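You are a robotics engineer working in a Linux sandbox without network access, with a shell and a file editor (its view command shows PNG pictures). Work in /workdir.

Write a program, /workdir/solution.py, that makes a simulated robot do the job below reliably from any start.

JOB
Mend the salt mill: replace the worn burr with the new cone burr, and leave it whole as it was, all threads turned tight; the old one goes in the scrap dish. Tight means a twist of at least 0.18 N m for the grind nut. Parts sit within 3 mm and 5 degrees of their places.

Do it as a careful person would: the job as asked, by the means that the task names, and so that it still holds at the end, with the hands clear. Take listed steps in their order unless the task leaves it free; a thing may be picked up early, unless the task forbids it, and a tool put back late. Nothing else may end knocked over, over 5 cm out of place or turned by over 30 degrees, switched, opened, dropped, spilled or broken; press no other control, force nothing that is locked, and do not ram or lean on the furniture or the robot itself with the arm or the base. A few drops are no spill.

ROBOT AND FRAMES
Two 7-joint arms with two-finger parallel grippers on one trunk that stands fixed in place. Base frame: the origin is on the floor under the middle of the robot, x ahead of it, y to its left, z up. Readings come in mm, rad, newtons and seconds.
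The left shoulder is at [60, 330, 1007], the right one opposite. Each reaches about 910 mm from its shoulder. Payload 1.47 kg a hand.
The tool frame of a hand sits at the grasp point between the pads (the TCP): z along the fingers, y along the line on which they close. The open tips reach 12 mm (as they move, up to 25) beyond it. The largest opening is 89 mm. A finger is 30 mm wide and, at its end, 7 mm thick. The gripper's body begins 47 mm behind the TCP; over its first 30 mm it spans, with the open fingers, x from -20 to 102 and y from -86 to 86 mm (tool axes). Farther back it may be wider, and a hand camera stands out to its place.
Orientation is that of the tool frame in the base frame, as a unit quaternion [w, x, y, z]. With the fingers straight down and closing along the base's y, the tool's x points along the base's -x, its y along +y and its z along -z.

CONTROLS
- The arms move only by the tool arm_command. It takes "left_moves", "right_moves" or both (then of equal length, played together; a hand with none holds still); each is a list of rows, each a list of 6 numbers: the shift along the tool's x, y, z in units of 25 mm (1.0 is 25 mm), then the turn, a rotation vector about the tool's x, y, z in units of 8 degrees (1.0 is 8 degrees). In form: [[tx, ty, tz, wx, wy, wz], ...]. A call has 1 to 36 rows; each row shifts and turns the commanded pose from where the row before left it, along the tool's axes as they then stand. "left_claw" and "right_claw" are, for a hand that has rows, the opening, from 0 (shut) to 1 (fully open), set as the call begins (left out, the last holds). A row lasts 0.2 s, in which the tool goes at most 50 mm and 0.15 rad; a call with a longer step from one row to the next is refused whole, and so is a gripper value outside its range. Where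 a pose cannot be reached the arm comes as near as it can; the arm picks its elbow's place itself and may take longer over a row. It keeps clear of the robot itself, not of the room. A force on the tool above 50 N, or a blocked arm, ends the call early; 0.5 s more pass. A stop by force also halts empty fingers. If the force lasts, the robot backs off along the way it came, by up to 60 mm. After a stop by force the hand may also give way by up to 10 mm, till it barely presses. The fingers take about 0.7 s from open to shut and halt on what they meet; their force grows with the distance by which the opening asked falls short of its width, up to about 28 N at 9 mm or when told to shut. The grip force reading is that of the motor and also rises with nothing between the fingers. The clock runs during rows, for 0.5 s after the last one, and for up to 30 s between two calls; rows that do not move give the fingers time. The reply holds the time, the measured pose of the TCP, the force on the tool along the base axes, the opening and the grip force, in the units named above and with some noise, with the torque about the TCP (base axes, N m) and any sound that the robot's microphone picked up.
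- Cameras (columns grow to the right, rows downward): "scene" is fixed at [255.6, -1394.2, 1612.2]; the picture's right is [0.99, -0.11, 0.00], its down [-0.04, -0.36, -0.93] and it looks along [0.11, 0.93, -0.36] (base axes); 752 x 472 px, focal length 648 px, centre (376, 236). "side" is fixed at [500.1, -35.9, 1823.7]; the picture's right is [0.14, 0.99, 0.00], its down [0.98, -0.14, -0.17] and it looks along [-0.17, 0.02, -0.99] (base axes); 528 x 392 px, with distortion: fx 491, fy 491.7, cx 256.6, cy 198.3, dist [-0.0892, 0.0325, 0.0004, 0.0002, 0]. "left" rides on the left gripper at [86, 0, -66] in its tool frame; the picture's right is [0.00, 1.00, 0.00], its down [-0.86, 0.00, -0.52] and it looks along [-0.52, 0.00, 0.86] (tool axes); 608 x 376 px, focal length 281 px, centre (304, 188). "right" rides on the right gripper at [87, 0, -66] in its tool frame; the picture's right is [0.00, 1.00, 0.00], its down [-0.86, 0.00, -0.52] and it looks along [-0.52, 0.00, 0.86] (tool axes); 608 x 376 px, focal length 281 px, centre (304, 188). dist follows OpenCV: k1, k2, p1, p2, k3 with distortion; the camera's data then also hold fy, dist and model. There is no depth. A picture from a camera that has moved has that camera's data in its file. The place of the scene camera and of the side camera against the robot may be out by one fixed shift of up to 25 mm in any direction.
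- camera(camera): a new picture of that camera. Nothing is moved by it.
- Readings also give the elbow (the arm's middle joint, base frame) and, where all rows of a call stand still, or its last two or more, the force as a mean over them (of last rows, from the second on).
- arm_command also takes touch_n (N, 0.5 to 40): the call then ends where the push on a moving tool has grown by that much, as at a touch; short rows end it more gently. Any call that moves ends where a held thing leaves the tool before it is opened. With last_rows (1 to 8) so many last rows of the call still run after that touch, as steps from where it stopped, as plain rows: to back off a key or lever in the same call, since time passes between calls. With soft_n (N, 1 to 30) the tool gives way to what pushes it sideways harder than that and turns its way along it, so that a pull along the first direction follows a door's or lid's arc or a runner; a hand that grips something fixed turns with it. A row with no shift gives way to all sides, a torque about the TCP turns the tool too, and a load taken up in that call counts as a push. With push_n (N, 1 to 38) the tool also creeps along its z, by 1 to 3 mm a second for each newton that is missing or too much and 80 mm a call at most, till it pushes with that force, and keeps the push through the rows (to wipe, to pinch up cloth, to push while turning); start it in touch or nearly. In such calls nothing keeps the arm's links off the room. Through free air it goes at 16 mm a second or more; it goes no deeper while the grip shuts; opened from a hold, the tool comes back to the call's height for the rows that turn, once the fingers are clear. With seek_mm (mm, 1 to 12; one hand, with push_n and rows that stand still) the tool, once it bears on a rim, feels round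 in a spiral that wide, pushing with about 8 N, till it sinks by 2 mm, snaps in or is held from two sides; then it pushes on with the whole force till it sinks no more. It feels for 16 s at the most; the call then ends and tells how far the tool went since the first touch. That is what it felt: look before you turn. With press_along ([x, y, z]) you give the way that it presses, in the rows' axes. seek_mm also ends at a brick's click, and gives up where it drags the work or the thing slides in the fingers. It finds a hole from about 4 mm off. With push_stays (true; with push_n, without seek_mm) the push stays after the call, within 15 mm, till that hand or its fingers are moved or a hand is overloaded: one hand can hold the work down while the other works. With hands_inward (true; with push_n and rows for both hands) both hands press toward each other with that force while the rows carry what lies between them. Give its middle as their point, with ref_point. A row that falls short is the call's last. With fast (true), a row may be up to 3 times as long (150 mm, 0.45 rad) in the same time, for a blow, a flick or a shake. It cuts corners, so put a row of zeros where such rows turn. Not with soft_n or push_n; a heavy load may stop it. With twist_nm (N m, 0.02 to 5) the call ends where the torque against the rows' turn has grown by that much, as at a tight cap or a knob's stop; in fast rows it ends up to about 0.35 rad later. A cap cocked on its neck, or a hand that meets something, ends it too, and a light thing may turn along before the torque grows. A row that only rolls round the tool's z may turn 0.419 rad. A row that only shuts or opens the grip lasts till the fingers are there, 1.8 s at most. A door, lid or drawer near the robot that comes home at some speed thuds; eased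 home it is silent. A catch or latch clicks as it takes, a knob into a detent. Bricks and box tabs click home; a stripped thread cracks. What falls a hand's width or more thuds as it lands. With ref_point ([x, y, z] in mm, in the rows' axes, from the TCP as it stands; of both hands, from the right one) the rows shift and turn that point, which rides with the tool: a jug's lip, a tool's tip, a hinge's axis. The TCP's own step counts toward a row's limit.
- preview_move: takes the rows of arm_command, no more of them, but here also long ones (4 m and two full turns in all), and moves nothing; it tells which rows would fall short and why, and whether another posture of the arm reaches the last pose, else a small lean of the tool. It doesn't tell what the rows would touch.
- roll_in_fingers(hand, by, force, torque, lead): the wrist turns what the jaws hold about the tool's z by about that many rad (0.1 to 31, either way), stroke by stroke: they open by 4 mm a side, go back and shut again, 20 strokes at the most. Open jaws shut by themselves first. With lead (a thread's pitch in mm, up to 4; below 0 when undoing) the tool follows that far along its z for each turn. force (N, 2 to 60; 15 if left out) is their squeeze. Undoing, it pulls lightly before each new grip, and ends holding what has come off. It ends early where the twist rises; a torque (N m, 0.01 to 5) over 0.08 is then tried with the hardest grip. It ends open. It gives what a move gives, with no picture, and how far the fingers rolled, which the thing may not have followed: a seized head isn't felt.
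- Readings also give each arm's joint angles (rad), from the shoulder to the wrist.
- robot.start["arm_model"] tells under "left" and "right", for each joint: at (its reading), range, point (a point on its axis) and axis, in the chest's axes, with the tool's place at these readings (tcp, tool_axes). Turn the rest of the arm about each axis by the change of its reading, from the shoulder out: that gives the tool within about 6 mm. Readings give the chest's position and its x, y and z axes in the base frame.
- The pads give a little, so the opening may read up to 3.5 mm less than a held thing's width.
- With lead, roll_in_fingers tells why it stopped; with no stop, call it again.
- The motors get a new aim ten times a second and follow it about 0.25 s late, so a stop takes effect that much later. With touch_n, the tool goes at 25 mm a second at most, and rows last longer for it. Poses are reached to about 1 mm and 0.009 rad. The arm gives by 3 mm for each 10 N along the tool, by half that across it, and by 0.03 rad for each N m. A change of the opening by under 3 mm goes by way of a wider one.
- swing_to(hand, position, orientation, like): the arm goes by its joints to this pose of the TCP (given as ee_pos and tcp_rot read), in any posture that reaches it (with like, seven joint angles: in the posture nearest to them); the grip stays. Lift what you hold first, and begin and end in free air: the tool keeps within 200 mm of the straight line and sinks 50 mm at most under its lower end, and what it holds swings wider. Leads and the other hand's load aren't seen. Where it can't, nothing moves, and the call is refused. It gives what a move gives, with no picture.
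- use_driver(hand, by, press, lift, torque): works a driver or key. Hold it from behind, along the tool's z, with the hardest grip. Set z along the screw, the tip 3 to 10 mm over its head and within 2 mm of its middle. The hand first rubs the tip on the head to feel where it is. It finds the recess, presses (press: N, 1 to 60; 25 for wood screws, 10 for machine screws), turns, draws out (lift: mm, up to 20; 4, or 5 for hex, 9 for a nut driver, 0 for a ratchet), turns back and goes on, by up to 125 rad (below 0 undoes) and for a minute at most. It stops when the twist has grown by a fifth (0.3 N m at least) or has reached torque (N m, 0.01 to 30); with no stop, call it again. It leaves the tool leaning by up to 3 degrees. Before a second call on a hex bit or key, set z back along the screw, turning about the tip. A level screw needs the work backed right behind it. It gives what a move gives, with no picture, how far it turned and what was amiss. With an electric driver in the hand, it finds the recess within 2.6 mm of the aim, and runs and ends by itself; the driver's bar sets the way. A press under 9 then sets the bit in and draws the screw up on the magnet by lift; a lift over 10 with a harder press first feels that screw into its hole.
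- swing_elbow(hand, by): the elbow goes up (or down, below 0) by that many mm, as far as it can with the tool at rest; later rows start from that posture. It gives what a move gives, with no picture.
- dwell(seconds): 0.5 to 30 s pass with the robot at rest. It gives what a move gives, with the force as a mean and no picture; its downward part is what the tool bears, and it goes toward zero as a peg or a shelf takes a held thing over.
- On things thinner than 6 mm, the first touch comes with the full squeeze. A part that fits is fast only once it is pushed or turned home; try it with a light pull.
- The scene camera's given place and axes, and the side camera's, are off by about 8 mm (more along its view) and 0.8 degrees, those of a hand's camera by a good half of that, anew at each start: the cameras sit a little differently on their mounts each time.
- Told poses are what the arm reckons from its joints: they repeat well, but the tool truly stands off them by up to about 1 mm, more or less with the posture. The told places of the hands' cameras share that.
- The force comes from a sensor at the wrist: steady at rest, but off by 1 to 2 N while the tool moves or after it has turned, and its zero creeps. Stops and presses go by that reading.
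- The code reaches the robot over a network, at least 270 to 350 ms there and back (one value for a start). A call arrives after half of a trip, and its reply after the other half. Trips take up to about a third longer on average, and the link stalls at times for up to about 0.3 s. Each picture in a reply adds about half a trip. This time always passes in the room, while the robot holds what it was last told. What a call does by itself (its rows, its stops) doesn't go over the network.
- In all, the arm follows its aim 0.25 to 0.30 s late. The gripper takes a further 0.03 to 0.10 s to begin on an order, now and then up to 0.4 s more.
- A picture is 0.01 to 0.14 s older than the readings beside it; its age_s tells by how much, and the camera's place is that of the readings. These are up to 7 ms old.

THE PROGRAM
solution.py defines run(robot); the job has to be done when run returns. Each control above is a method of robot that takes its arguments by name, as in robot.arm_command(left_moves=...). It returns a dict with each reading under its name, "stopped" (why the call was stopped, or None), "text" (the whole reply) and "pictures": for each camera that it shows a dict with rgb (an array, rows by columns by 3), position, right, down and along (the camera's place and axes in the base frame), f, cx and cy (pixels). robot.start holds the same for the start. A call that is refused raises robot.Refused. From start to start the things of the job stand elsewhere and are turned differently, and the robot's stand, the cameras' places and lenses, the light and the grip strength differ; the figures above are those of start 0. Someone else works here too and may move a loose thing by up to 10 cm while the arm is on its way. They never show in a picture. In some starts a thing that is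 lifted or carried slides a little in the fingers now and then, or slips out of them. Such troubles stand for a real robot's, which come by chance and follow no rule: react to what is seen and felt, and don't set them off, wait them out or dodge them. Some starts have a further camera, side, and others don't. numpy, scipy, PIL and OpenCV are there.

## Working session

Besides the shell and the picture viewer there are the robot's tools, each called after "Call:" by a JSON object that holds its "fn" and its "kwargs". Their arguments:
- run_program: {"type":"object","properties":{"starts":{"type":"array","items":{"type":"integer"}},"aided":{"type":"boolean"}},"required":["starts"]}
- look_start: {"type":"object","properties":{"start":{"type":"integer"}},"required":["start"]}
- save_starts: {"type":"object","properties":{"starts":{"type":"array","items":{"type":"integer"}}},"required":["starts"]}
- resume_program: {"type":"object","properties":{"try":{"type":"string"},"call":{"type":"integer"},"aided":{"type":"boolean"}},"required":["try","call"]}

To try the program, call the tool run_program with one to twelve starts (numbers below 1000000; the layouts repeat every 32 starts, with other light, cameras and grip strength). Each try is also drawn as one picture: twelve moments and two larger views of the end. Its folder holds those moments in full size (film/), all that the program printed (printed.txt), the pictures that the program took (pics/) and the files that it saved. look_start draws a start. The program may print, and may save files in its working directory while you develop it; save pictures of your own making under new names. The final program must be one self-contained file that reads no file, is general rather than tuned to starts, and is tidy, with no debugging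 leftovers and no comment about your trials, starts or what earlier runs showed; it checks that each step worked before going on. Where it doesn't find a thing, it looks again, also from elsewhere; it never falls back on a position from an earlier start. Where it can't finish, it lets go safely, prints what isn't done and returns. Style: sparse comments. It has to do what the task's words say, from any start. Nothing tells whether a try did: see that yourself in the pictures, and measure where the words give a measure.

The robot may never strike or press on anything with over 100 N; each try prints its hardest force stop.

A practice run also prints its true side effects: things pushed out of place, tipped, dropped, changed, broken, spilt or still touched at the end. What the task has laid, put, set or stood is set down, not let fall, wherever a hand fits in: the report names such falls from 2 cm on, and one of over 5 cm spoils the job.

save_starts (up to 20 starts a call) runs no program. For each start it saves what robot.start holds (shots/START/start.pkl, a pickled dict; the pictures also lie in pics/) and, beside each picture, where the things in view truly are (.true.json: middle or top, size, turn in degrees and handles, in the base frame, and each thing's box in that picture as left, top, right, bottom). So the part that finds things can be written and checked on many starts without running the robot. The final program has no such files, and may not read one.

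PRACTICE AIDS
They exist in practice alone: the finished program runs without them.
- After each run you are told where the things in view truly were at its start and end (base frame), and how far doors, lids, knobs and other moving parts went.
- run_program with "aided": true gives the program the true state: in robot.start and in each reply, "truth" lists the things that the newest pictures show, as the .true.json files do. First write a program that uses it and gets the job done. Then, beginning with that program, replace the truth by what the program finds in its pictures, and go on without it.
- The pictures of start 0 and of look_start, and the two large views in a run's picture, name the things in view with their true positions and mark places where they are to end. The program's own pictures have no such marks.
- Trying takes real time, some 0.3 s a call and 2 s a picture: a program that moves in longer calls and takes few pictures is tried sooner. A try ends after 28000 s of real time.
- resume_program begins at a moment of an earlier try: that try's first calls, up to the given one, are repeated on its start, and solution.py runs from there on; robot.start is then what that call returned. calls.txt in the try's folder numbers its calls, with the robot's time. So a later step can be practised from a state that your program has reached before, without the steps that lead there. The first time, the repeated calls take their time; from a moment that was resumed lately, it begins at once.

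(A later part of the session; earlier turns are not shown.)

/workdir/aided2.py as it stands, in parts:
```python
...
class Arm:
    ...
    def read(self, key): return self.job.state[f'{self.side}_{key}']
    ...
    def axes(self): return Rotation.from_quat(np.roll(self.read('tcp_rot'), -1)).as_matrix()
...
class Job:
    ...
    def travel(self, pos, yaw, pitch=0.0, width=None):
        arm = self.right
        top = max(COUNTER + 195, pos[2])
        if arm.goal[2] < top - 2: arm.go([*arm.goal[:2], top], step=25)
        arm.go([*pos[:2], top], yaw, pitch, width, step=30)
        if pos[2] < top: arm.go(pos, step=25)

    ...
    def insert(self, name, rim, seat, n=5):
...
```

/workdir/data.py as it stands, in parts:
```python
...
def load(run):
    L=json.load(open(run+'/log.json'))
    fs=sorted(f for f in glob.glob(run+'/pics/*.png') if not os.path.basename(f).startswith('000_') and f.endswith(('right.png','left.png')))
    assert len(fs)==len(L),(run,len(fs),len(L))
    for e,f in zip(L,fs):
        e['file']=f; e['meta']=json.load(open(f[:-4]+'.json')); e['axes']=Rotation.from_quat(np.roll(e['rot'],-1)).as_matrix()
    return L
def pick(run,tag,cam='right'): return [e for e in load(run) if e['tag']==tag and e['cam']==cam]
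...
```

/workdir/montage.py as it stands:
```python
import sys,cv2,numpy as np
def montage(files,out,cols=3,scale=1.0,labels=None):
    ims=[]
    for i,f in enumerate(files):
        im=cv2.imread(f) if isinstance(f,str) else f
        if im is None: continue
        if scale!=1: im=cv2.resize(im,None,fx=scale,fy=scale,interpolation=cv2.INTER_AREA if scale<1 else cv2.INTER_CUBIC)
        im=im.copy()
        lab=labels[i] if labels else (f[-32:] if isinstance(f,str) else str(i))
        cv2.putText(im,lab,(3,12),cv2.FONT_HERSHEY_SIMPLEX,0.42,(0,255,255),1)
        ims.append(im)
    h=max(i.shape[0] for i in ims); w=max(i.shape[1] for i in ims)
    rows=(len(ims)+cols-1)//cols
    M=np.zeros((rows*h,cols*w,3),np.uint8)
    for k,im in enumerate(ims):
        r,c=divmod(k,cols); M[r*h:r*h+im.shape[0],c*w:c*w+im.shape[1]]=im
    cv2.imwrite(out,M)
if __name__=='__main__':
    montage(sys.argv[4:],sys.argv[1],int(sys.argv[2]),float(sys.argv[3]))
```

View /workdir/v/m.png

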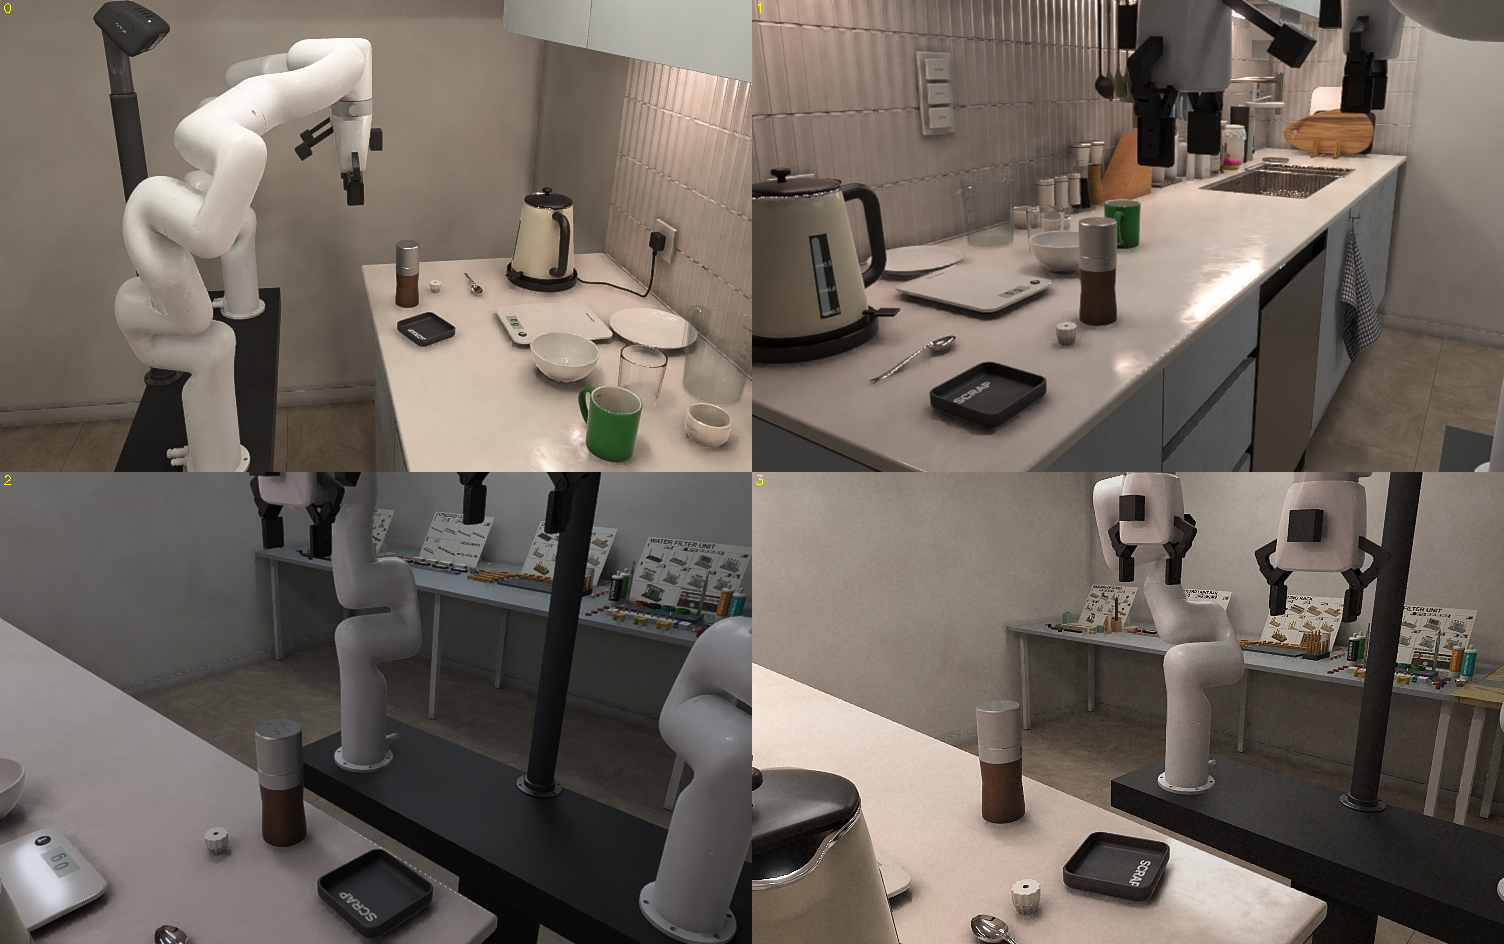

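View /workdir/v/m2.png

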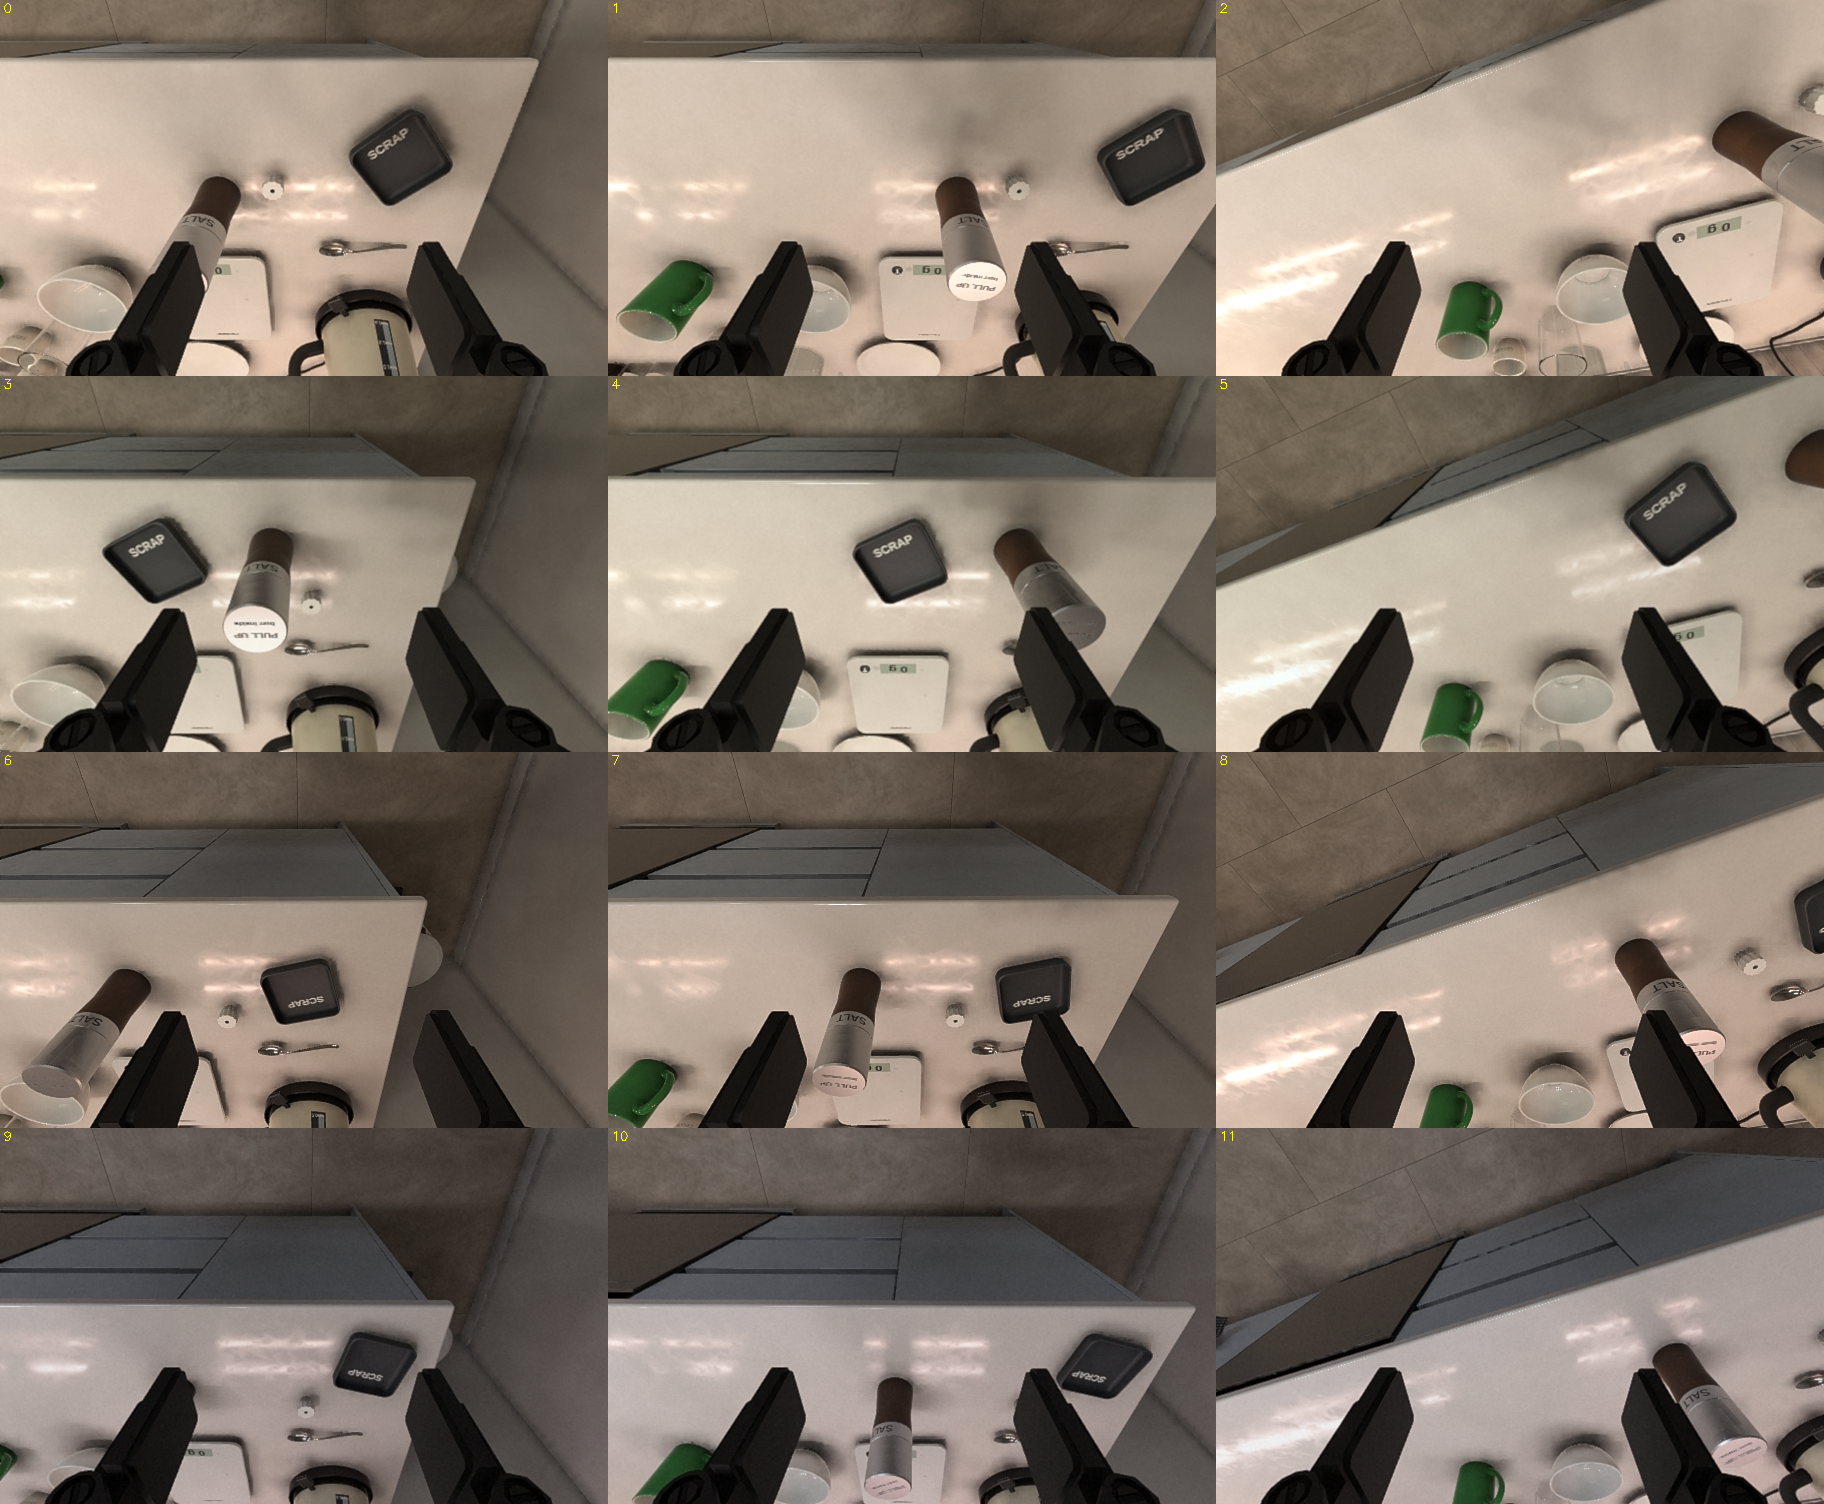

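```bash
cd /workdir && python -c "
from montage import montage
import cv2,glob,data
ims=[];lab=[]
for r in (data.RUNS[2],data.RUNS[3]):
  for t in ('cap_held','nut_on','worn_on','bare_above','put_grind nut','far_cone burr','put_worn burr','burr_on','over_grind nut'):
    e=data.pick(r,t)[0]; ims.append(cv2.imread(e['file'])[20:,104:504]); lab.append(t)
montage(ims,'v/m.png',5,0.95,lab)
"
```

```text
(no output)
```

View /workdir/v/m.png

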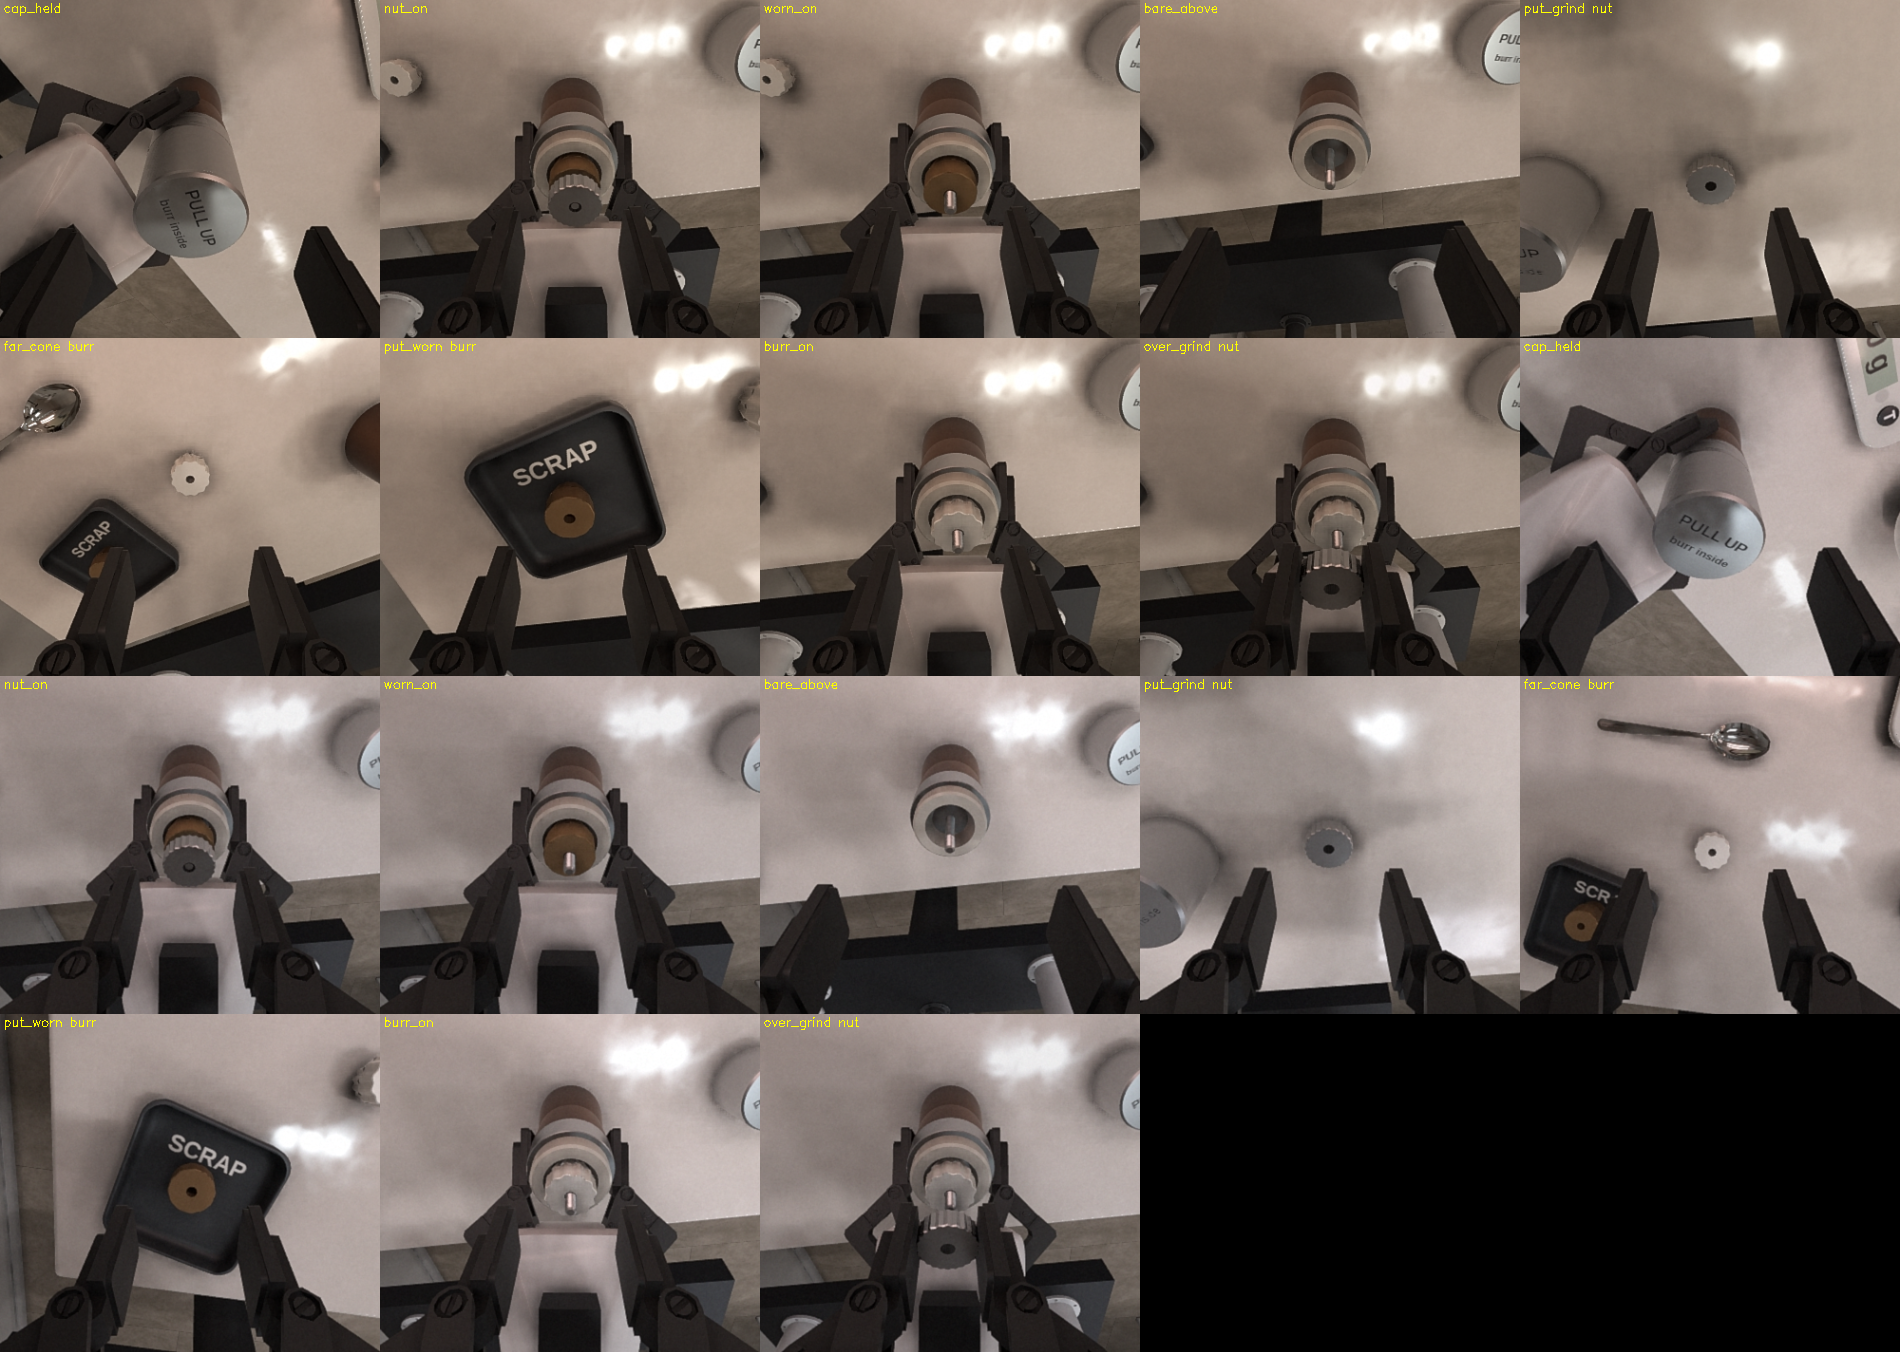

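```bash
cd /workdir
cat > vis2.py <<'E'
from collections import namedtuple

import cv2
import numpy as np
from scipy import ndimage
from scipy.optimize import least_squares
from scipy.spatial.transform import Rotation

COUNTER = 890.0
UP = np.array([0.0, 0.0, 1.0])

Part = namedtuple('Part', 'name radius foot height face hole sink')
CAP = Part('cap', 28.0, 28.0, 50.0, 26.4, 0.0, -12.0)
NUT = Part('grind nut', 14.0, 14.0, 14.0, 13.1, 3.2, 14.0)
WORN = Part('worn burr', 14.5, 11.0, 26.0, 14.0, 3.1, 13.5)
NEW = Part('new burr', 14.5, 11.0, 26.0, 13.6, 3.1, 13.5)
SEAT, RING_TOP, SHAFT_TOP = 105.0, 115.0, 144.0


def at(xy, height=0.0):
    return np.array([xy[0], xy[1], COUNTER + height])


def grid(centre, half, step):
    x, y = np.meshgrid(*[np.arange(-h, h + step / 2, step) for h in np.broadcast_to(half, 2)], indexing='ij')
    return np.stack([x, y, 0 * x], -1) + centre


def arc(radius, height=0.0, middle=0.0, half=np.pi, count=40):
    """Points on a level circle, each with its tangent."""
    angle = middle + half * (2 * np.arange(count) + 1 - count) / count
    c, s = np.cos(angle), np.sin(angle)
    return np.column_stack([radius * c, radius * s, np.full(count, height), -s, c, 0 * c])


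def rings(radii, height=0.0, count=12):
    return np.vstack([arc(r, height, count=count)[:, :3] for r in radii])


def face(part):
    return np.vstack([arc(part.face, count=48)] + [arc(part.hole, count=32)] * bool(part.hole))


def finger_boxes(width):
    tip = 26.5 - 14.5 * (width / 89) ** 2.4
    half = width / 2
    return [((-15, 15), (half, half + 7), (-25, tip)), ((-15, 15), (half + 6, half + 14), (-40, tip - 14)),
            ((-19, 19), (half + 4, half + 34), (-58, tip - 48))]


class View:
    """A picture of the working hand's camera, with the tool's pose and the camera's mounting error."""

    def __init__(self, picture, tcp, axes, width, mount):
        self.tcp, self.axes, self.mount = tcp, axes, mount
        self.origin = np.array(picture['position'], float)
        self.frame = np.array([picture['right'], picture['down'], picture['along']], float).T
        self.focal, self.centre = picture['f'], np.array([picture['cx'], picture['cy']]) - 0.5
        rgb = cv2.GaussianBlur(picture['rgb'].astype(np.float32), (0, 0), 0.8) + 1
        hidden = np.zeros(rgb.shape[:2], np.uint8)
        for box in finger_boxes(width):
            for sign in (1, -1):
                corners = np.stack(np.meshgrid(*box), -1).reshape(-1, 3) * [1, sign, 1]
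                pixels = self.project(corners @ axes.T + tcp).astype(np.int32)
                cv2.fillConvexPoly(hidden, cv2.convexHull(pixels), 1)
        margin = 5 if mount.any() else 35
        self.seen = 1 - cv2.dilate(hidden, np.ones((margin, margin), np.uint8)).astype(np.float32)

        # The counter is the commonest light colour; tones are taken against it.
        grey = rgb.mean(2)
        low, high = np.percentile(grey[self.seen > 0], [60, 85])
        tone = rgb / np.median(rgb[(grey >= low) & (grey <= high)], axis=0)
        self.light = tone.mean(2)
        self.warmth = np.log((tone[..., 0] + 0.03) / (tone[..., 2] + 0.03))

        tone = np.log(tone + 0.15)
        gx, gy = cv2.Sobel(tone, -1, 1, 0, scale=0.125), cv2.Sobel(tone, -1, 0, 1, scale=0.125)
        xx, yy, xy = (gx * gx).mean(2), (gy * gy).mean(2), (gx * gy).mean(2)
        energy = cv2.GaussianBlur(xx + yy, (0, 0), 1.8) + 3 * np.percentile(xx + yy, 30) + 0.012 ** 2
        self.edges = np.dstack([(xx - yy) / energy * self.seen, 2 * xy / energy * self.seen, self.seen])

    @property
    def eye(self):
        return self.origin + self.frame @ self.mount[:3]

    def project(self, points, mount=None):
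        mount = self.mount if mount is None else mount
        frame = self.frame @ Rotation.from_rotvec(mount[3:]).as_matrix()
        p = (points - self.origin - self.frame @ mount[:3]) @ frame
        return self.focal * p[..., :2] / np.maximum(p[..., 2:], 1) + self.centre

    def sample(self, image, points):
        pixels = self.project(points).astype(np.float32)
        flat, image = pixels.reshape(-1, pixels.shape[-2], 2), image.astype(np.float32)
        values = [cv2.remap(image, flat[i:i + 30000], None, cv2.INTER_LINEAR) for i in range(0, len(flat), 30000)]
        return np.concatenate(values).reshape(pixels.shape[:-1] + image.shape[2:])

    def match(self, outline, spots):
        """How well the picture's edges run along an outline put at each of the spots."""
        points = spots[..., None, :] + outline[:, :3]
        u, v = np.moveaxis(self.project(points + outline[:, 3:]) - self.project(points), -1, 0)
        c, s, seen = np.moveaxis(self.sample(self.edges, points), -1, 0)
        along = (c * (v * v - u * u) - 2 * s * u * v) / (u * u + v * v + 1e-9)
        return along.sum(-1) / np.maximum(seen.sum(-1), 0.7 * len(outline))

    def fit(self, outline, guess, half, depths=(0.0,)):
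        """The best place for an outline near a guess, also nearer or farther along the view, and its score."""
        ray = guess - self.eye
        step = np.linalg.norm(ray) / self.focal * 1.5
        spots = np.stack([grid(guess - ray * d / ray[2], half, step).reshape(-1, 3) for d in depths])
        for _ in range(3):
            scores = self.match(outline, spots)
            best = spots[np.arange(len(spots)), scores.argmax(1)]
            spots, step = best[:, None] + grid(0, step, step / 4).reshape(-1, 3), step / 4
        return best[scores.max(1).argmax()], scores.max()


def share(views, test, points):
    """The share of the points (last axis) that pass a test in the views which show them."""
    passed = sum(v.sample(np.dstack([test(v) * v.seen, v.seen]), points).sum(-2) for v in views)
    return passed[..., 0] / np.maximum(passed[..., 1], 0.6 * points.shape[-2])


def peak(spots, scores, least):
    if scores.max() < least:
        return None
    best = spots.reshape(-1, 3)[scores.argmax()]
    return spots[(scores > scores.max() - 0.03) & (np.linalg.norm(spots - best, axis=-1) < 30)].mean(0)


def brown(view):
    return (view.warmth > 0.3) & (view.light < 0.6)


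def black(view):
    return (view.warmth < 0.15) & (view.light < 0.48)


def find_mill(views, centre, half):
    """The mill by its wooden body, with its steel collar above."""
    spots = grid(at(centre), half, 5.0)
    body = np.vstack([rings([18], h, 6) for h in (8, 28, 48, 66)])
    collar = np.vstack([rings([10], h, 4) for h in (120, 135)])
    scores = share(views, brown, spots[..., None, :] + body) - 0.5 * share(views, brown, spots[..., None, :] + collar)
    return peak(spots, scores, 0.6), scores.max()


def find_dish(views, centre, half):
    """The dish as a dark square with light counter round it."""
    spots = grid(at(centre, 10), half, 4.0)
    dark = share(views, black, spots[..., None, :]).astype(np.float32)
    x, y, _ = np.moveaxis(grid(0, 92, 4.0), -1, 0)
    scores = []
    for angle in np.radians(np.arange(0, 90, 7.5)):
        c, s = np.cos(angle), np.sin(angle)
        out = np.maximum(abs(c * x + s * y), abs(c * y - s * x))
        inside, border = out < 48, (out > 54) & (out < 68)
        scores.append(cv2.filter2D(dark, -1, inside / inside.sum() - border / border.sum(), borderType=cv2.BORDER_REPLICATE))
    return peak(spots, np.max(scores, 0), 0.45), np.max(scores)


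def holes(view, part, centre, half, count=8):
    """Likely places of a part's top: dark dots in an even, lighter disc."""
    spots = grid(centre, half, 1.0)
    light, seen = np.moveaxis(view.sample(np.dstack([view.light, view.seen]), spots), -1, 0)
    reach = np.linalg.norm(grid(0, 10, 1.0), axis=-1)
    dot, disc = reach < 2.1, (reach > 5) & (reach < 10)
    contrast = 1 - cv2.filter2D(light, -1, dot / dot.sum()) / (ndimage.percentile_filter(light, 15, footprint=disc) + 0.03)
    contrast *= ndimage.minimum_filter(seen, 11) > 0.9
    tops = (contrast == ndimage.maximum_filter(contrast, 15)) & (contrast > 0.1)
    order = np.argsort(-contrast[tops])[:count]
    return spots[tops][order], contrast[tops][order]


def calibrate(views, pixels, guess):
    """The camera's mounting error and the place of a point that all views show."""
    def misfit(x):
        point = guess + [x[6], x[7], 0]
        errors = [v.project(point, x[:6]) - p for v, p in zip(views, pixels)]
        return np.r_[np.ravel(errors), 0.4 * x[:3] / 5, 0.4 * x[3:6] / 0.008]
    result = least_squares(misfit, np.zeros(8), x_scale=[1, 1, 1, 0.005, 0.005, 0.005, 1, 1], loss='soft_l1')
    x = result.x
    return x[:6], guess + [x[6], x[7], 0], np.linalg.norm(result.fun[:-6].reshape(-1, 2), axis=1)
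E
cat > t3.py <<'E'
from vis2 import *; import data, pickle, time
np.set_printoptions(precision=2,suppress=True,linewidth=200)
M=pickle.load(open('mounts.pkl','rb'))
def view(e,m): return View(data.pic(e),np.array(e['pos']),e['axes'],e['width'],m)
if __name__=='__main__':
  for r in data.RUNS:
    es=data.pick(r,'survey'); T={k:np.array(v['centre']) for k,v in es[-1]['truth'].items()}
    t=time.time()
    m,s=find_mill([view(e,np.zeros(6)) for e in es],(600,-80),(250,400))
    V=[view(e,M[r]) for e in es]
    d,sd=find_dish(V,(600,-40),(280,440))
    out=[]
    for v in V:
        H,C=holes(v,NEW,at((600,-40),26),(250,380))
        F=[(*v.fit(face(NEW),h,2),c) for h,c in zip(H,C)]
        out.append(' '.join(f"{'*' if np.linalg.norm((p-T['cone burr'])[:2])<5 else ''}{sc:.2f}/{c:.2f}" for p,sc,c in F[:4]))
    print(r[-7:],(m-T['salt mill'])[:2],round(s,2),(d-T['scrap dish'])[:2],round(sd,2),' | '.join(out),round(time.time()-t,1))
E
python t3.py
```

```text
Traceback (most recent call last):
  File "/workdir/t3.py", line 17, in <module>
    print(r[-7:],(m-T['salt mill'])[:2],round(s,2),(d-T['scrap dish'])[:2],round(sd,2),' | '.join(out),round(time.time()-t,1))
                  ~^~~~~~~~~~~~~~~
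TypeError: unsupported operand type(s) for -: 'NoneType' and 'float'
```

```bash
cd /workdir && cat > t4.py <<'E'
from t3 import *
for r in data.RUNS:
    es=data.pick(r,'survey'); T={k:np.array(v['centre']) for k,v in es[-1]['truth'].items()}
    o=[]
    for e in es:
        v=view(e,M[r]); m=at(T['salt mill'])
        pts=np.vstack([rings([18], h, 6) for h in (8, 28, 48, 66)])+m
        s=v.sample(v.seen,pts)>.9
        if s.sum()>10: o.append(f"mill w {np.percentile(v.sample(v.warmth,pts)[s],[5,50]).round(2)} l {np.percentile(v.sample(v.light,pts)[s],[50,95]).round(2)}")
    v=view(es[0],M[r]); pts=rings([10,25,38],10)+at(T['scrap dish'])
    fl=grid(at((360,0)),(5,150),5).reshape(-1,3)
    print(r[-7:],*o[:2],'dish w',np.percentile(v.sample(v.warmth,pts),[50,90]),'l',np.percentile(v.sample(v.light,pts),[50,85]),'floor',np.percentile(v.sample(v.warmth,fl),[50,95]),np.percentile(v.sample(v.light,fl),[50]))
E
python t4.py; python - <<'E'
import sys; sys.path.insert(0,'/workdir')
import os; os.chdir('/workdir')
from t3 import *
from montage import montage
ims=[]
for r in data.RUNS[:4]:
    v=view(data.pick(r,'survey')[1],M[r])
    ims+=[np.clip(np.dstack([v.warmth*200+60]*3),0,255).astype(np.uint8),np.clip(np.dstack([v.light*200]*3),0,255).astype(np.uint8)]
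montage(ims,'v/m.png',4,0.75)
E
```

```text
_start1 mill w [-0.    0.27] l [0.24 0.68] mill w [0.  0.3] l [0.26 0.7 ] dish w [-0.05 -0.02] l [0.29 0.3 ] floor [-0.02 -0.01] [0.97]
_start0 mill w [0.   0.18] l [0.29 0.67] mill w [0.   0.34] l [0.26 0.46] dish w [-0.09 -0.07] l [0.41 0.43] floor [-0.02  0.16] [0.4]
_start2 mill w [-0.01  0.32] l [0.25 0.59] mill w [-0.02  0.31] l [0.23 0.56] dish w [-0.04 -0.02] l [0.44 0.46] floor [0.07 0.15] [0.47]
_start4 mill w [0.02 0.31] l [0.23 0.58] mill w [0.   0.32] l [0.23 0.44] dish w [-0.09 -0.07] l [0.36 0.4 ] floor [0.06 0.11] [0.67]
_start5 mill w [-0.    0.37] l [0.33 0.8 ] mill w [-0.01  0.32] l [0.26 0.63] dish w [-0.06 -0.05] l [0.57 0.61] floor [0.04 0.09] [0.84]
_start7 mill w [0.14 0.3 ] l [0.25 0.38] mill w [-0.02  0.29] l [0.26 0.66] dish w [-0.06 -0.04] l [0.37 0.39] floor [0.09 0.13] [0.45]
_start8 mill w [-0.06  0.28] l [0.28 0.71] mill w [-0.04  0.24] l [0.24 0.62] dish w [-0.01  0.  ] l [0.51 0.54] floor [0.02 0.09] [0.54]
_start9 mill w [-0.03  0.24] l [0.21 0.55] mill w [-0.    0.25] l [0.3  0.66] dish w [-0.1  -0.07] l [0.34 0.36] floor [-0.06  0.17] [0.42]
start10 mill w [-0.01  0.25] l [0.26 0.61] mill w [-0.04  0.26] l [0.24 0.67] dish w [-0.06 -0.04] l [0.36 0.38] floor [-0.07  0.13] [0.43]
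start11 mill w [-0.02  0.34] l [0.26 0.56] mill w [-0.02  0.27] l [0.22 0.56] dish w [-0.04 -0.02] l [0.63 0.67] floor [0.07 0.12] [0.83]
start12 mill w [-0.02  0.39] l [0.32 0.78] mill w [-0.01  0.29] l [0.23 0.61] dish w [-0.05 -0.03] l [0.63 0.71] floor [0.08 0.16] [0.59]
start13 mill w [0.19 0.29] l [0.24 0.25] mill w [-0.01  0.31] l [0.23 0.67] dish w [-0.02 -0.01] l [0.43 0.44] floor [0.09 0.13] [0.41]
```

View /workdir/v/m.png

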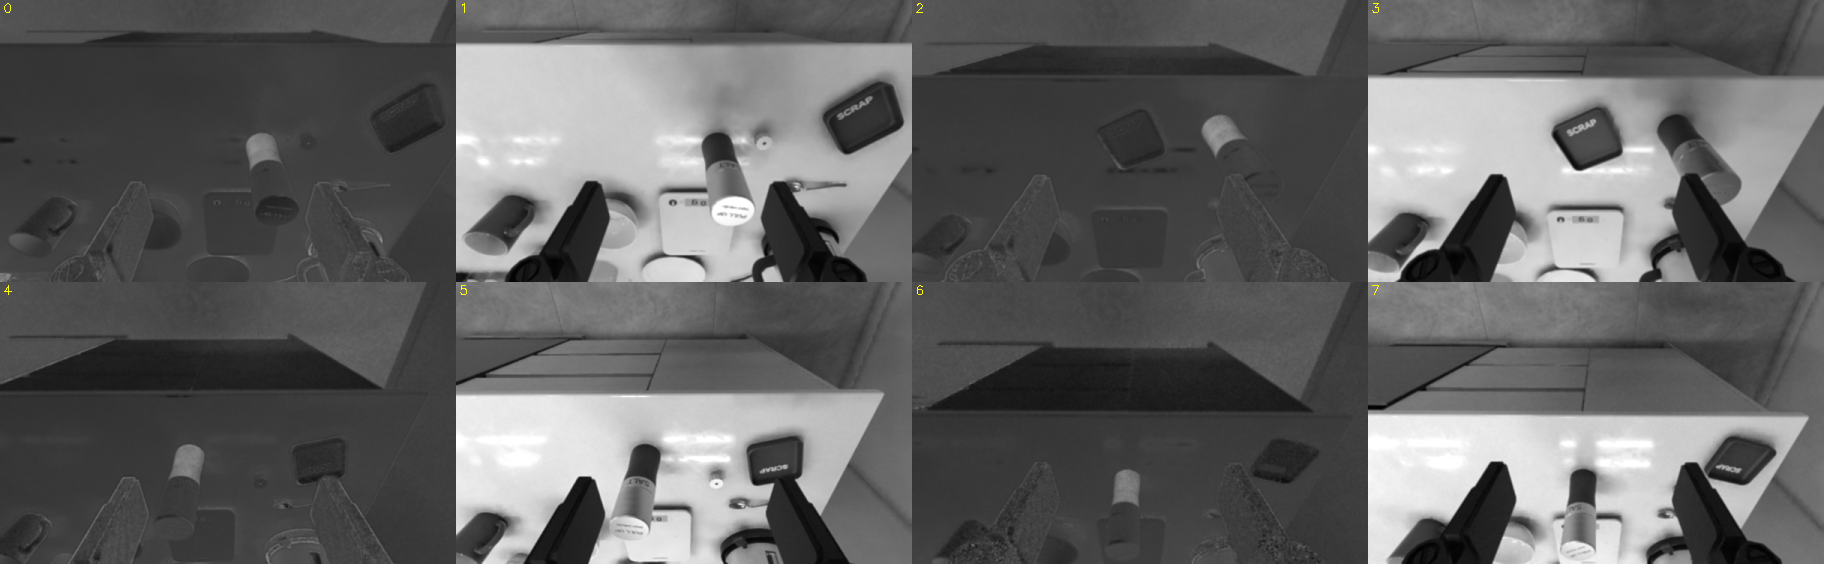

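```bash
cd /workdir && python - <<'E'
s=open('vis2.py').read()
s=s.replace("[60, 85]","[72, 90]")
s=s.replace("(view.warmth > 0.3) & (view.light < 0.6)","(view.warmth > 0.18) & (view.light < 0.42)")
s=s.replace("return (view.warmth < 0.15) & (view.light < 0.48)","return np.clip((0.85 - view.light) / 0.35, 0, 1) * (view.warmth < 0.12)")
s=s.replace("for h in (8, 28, 48, 66)","for h in (3, 15, 30, 42)")
open('vis2.py','w').write(s)
E
python t3.py
```

```text
_start1 [-3.25  0.  ] 0.91 [1.48 0.1 ] 0.57 -0.00/0.63 0.30/0.62 0.23/0.59 *1.58/0.57 | 0.09/0.70 *1.58/0.52 0.12/0.38 0.38/0.37 | 0.45/0.31 0.33/0.30 0.31/0.29 0.65/0.28 2.5
_start0 [-9.67 -5.67] 0.85 [2. 1.] 0.72 0.04/0.62 -0.20/0.54 -0.19/0.54 0.41/0.52 | 0.18/0.57 0.44/0.49 0.17/0.49 0.10/0.48 | 0.25/0.52 0.16/0.41 0.28/0.41 -0.03/0.40 2.4
_start2 [3.5 1. ] 1.0 [2.64 3.27] 0.66 0.52/0.64 0.60/0.62 0.06/0.60 0.42/0.59 | 0.01/0.64 0.20/0.63 0.20/0.62 0.70/0.56 | 0.53/0.67 -0.01/0.57 *1.70/0.51 0.28/0.44 2.4
_start4 [-5.  -1.5] 1.0 [6.2 5. ] 0.62 0.11/0.58 0.28/0.53 0.20/0.51 0.00/0.47 | 0.09/0.64 0.16/0.61 -0.10/0.52 -0.05/0.50 | 0.05/0.55 -0.10/0.53 -0.12/0.48 0.16/0.46 2.4
_start5 [-1.67  0.83] 1.0 [0.   1.11] 0.68 0.09/0.65 0.16/0.57 0.21/0.57 0.30/0.56 | 0.07/0.63 0.17/0.52 0.07/0.49 0.16/0.47 | 0.15/0.46 *1.75/0.46 -0.01/0.43 0.22/0.42 2.0
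_start7 [-3.  -4.5] 0.96 [5.33 1.44] 0.63 0.51/0.63 0.37/0.61 0.56/0.60 0.36/0.60 | 0.05/0.58 0.20/0.56 0.56/0.51 0.40/0.47 | 0.26/0.68 0.34/0.54 -0.04/0.54 *1.53/0.52 2.1
_start8 [-5.  0.] 0.94 [1.36 1.73] 0.67 0.50/0.55 0.22/0.55 0.26/0.53 0.19/0.52 | 0.01/0.53 0.57/0.51 0.37/0.50 0.46/0.49 | 0.36/0.70 0.38/0.54 0.48/0.52 0.46/0.51 2.0
_start9 [-3.67  0.33] 0.85 [8.5 4.5] 0.56 -0.08/0.70 0.09/0.68 0.39/0.68 0.40/0.67 | 0.22/0.73 *1.28/0.65 0.29/0.65 0.15/0.62 | *1.77/0.65 0.51/0.65 0.24/0.61 0.02/0.51 2.3
start10 [-10.33   3.67] 0.98 [-1.  2.] 0.69 -0.17/0.68 *1.59/0.62 0.42/0.57 0.15/0.53 | *1.49/0.60 0.52/0.56 0.22/0.53 0.56/0.51 | 0.30/0.51 0.38/0.49 0.05/0.40 0.61/0.34 2.5
start11 [-7.   1.5] 1.0 [-0.29  5.43] 0.61 0.08/0.65 0.51/0.55 0.21/0.52 0.15/0.52 | 0.04/0.67 0.13/0.60 0.15/0.51 0.10/0.50 | 0.21/0.54 0.00/0.47 0.05/0.46 0.20/0.45 2.2
start12 [-2. -4.] 0.99 [-3.65  8.18] 0.56 *1.55/0.71 0.59/0.70 0.17/0.68 0.21/0.66 | 0.08/0.69 *1.47/0.68 0.63/0.66 0.15/0.61 | 0.40/0.72 0.21/0.71 *1.57/0.69 0.36/0.62 2.0
start13 [-5. -2.] 1.0 [-11.   0.] 0.64 0.07/0.63 *1.39/0.57 0.19/0.56 0.23/0.55 | 0.37/0.74 0.21/0.65 0.01/0.58 0.10/0.57 | *1.76/0.58 -0.00/0.56 -0.13/0.50 -0.05/0.42 2.3
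```

```bash
cd /workdir && python - <<'E'
s=open('vis2.py').read()
a=s.index('def holes('); b=s.index('def calibrate(')
s=s[:a]+'''def bare_counter(views, spots, things):
    """Which spots are plain counter; known things (x, y, radius, height) are left out of account."""
    def plain(view):
        light = cv2.GaussianBlur(np.minimum(view.light, 0.97), (0, 0), 1.0)
        return (light > 0.62) & (np.hypot(*np.gradient(light)) < 0.016)
    for view in views:
        for x, y, radius, height in things:
            hull = np.vstack([rings([radius + 8], h) for h in (0, height)]) + at((x, y))
            cv2.fillConvexPoly(view.seen, cv2.convexHull(view.project(hull).astype(np.int32)), 0)
    free = share(views, plain, spots[..., None, :] + rings([2], count=4)) > 0.7
    for x, y, radius, height in things:
        free |= np.linalg.norm(spots[..., :2] - (x, y), axis=-1) < radius + 0.3 * height + 18
    labels, _ = ndimage.label(ndimage.binary_opening(free, iterations=2))
    return labels == np.bincount(labels[labels > 0]).argmax()


'''+s[b:]
s=s.replace('''        points = spots[..., None, :] + outline[:, :3]
''','''        if len(spots) > 2000:
            return np.concatenate([self.match(outline, some) for some in np.array_split(spots, len(spots) // 1000)])
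        points = spots[:, None] + outline[:, :3]
''')
a=s.index('    def fit('); b=s.index('def share(')
s=s[:a]+'''    def fit(self, outline, guess, half, avoid=()):
        """The best place for an outline on the level of a guess, and its score."""
        step = np.linalg.norm(guess - self.eye) / self.focal * 1.4
        spots = grid(guess, half, step).reshape(-1, 3)
        for point in avoid:
            spots = spots[np.linalg.norm(self.project(spots) - self.project(point), axis=1) > 8]
        for _ in range(3):
            scores = self.match(outline, spots)
            best = spots[scores.argmax()]
            spots, step = grid(best, step, step / 4).reshape(-1, 3), step / 4
        return best, scores.max()


'''+s[b:]
open('vis2.py','w').write(s)
E
cat > t5.py <<'E'
from t3 import *
from montage import montage
ims=[]
for r in data.RUNS:
    es=data.pick(r,'survey'); T={k:np.array(v['centre']) for k,v in es[-1]['truth'].items()}
    V=[view(e,M[r]) for e in es]
    t=time.time(); F=[v.fit(face(NEW),at((600,-40),26),(200,330)) for v in V]; t=time.time()-t
    print(r[-7:],[f"{np.linalg.norm((p-T['cone burr'])[:2]):.1f}/{s:.2f}" for p,s in F],round(t,1))
    spots=grid(at((650,-130)),(320,480),5.0)
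    bg=V[1].sample(V[1].light,spots)*0.5+V[0].sample(V[0].light,spots)*0.5
    free=bare_counter(V,spots,[(*T['salt mill'][:2],30,155),(*T['scrap dish'][:2],66,20),(*T['cone burr'][:2],15,26)])
    clutter=np.maximum.accumulate(free,0)&~free
    tall=ndimage.binary_opening(clutter,np.ones((9,9)))
    im=np.dstack([bg*150+100*(clutter&~tall),bg*150+70*free,bg*150+90*tall]); ims.append(np.clip(im,0,255).astype(np.uint8))
montage(ims,'v/m.png',4,2.3)
E
python t5.py
```

```text
_start1 ['1.1/1.57', '0.4/1.58', '344.9/0.63'] 2.0
_start0 ['2.5/1.35', '91.8/0.66', '94.7/0.71'] 2.0
_start2 ['1.3/1.61', '0.9/1.77', '1.0/1.70'] 1.9
_start4 ['3.4/1.58', '64.1/0.75', '63.4/0.58'] 1.8
_start5 ['147.0/0.70', '2.2/1.74', '2.2/1.76'] 2.1
_start7 ['2.3/1.61', '2.0/1.65', '1.1/1.53'] 2.2
_start8 ['155.3/0.59', '1.4/1.51', '29.6/0.70'] 2.3
_start9 ['145.0/0.61', '1.6/1.28', '2.6/1.77'] 2.6
start10 ['1.5/1.59', '1.0/1.49', '377.6/0.61'] 2.7
start11 ['81.3/0.65', '140.1/0.67', '1.0/0.63'] 1.8
start12 ['2.8/1.55', '1.3/1.48', '0.6/1.57'] 1.9
start13 ['0.8/1.39', '0.2/1.29', '1.4/1.76'] 1.8
```

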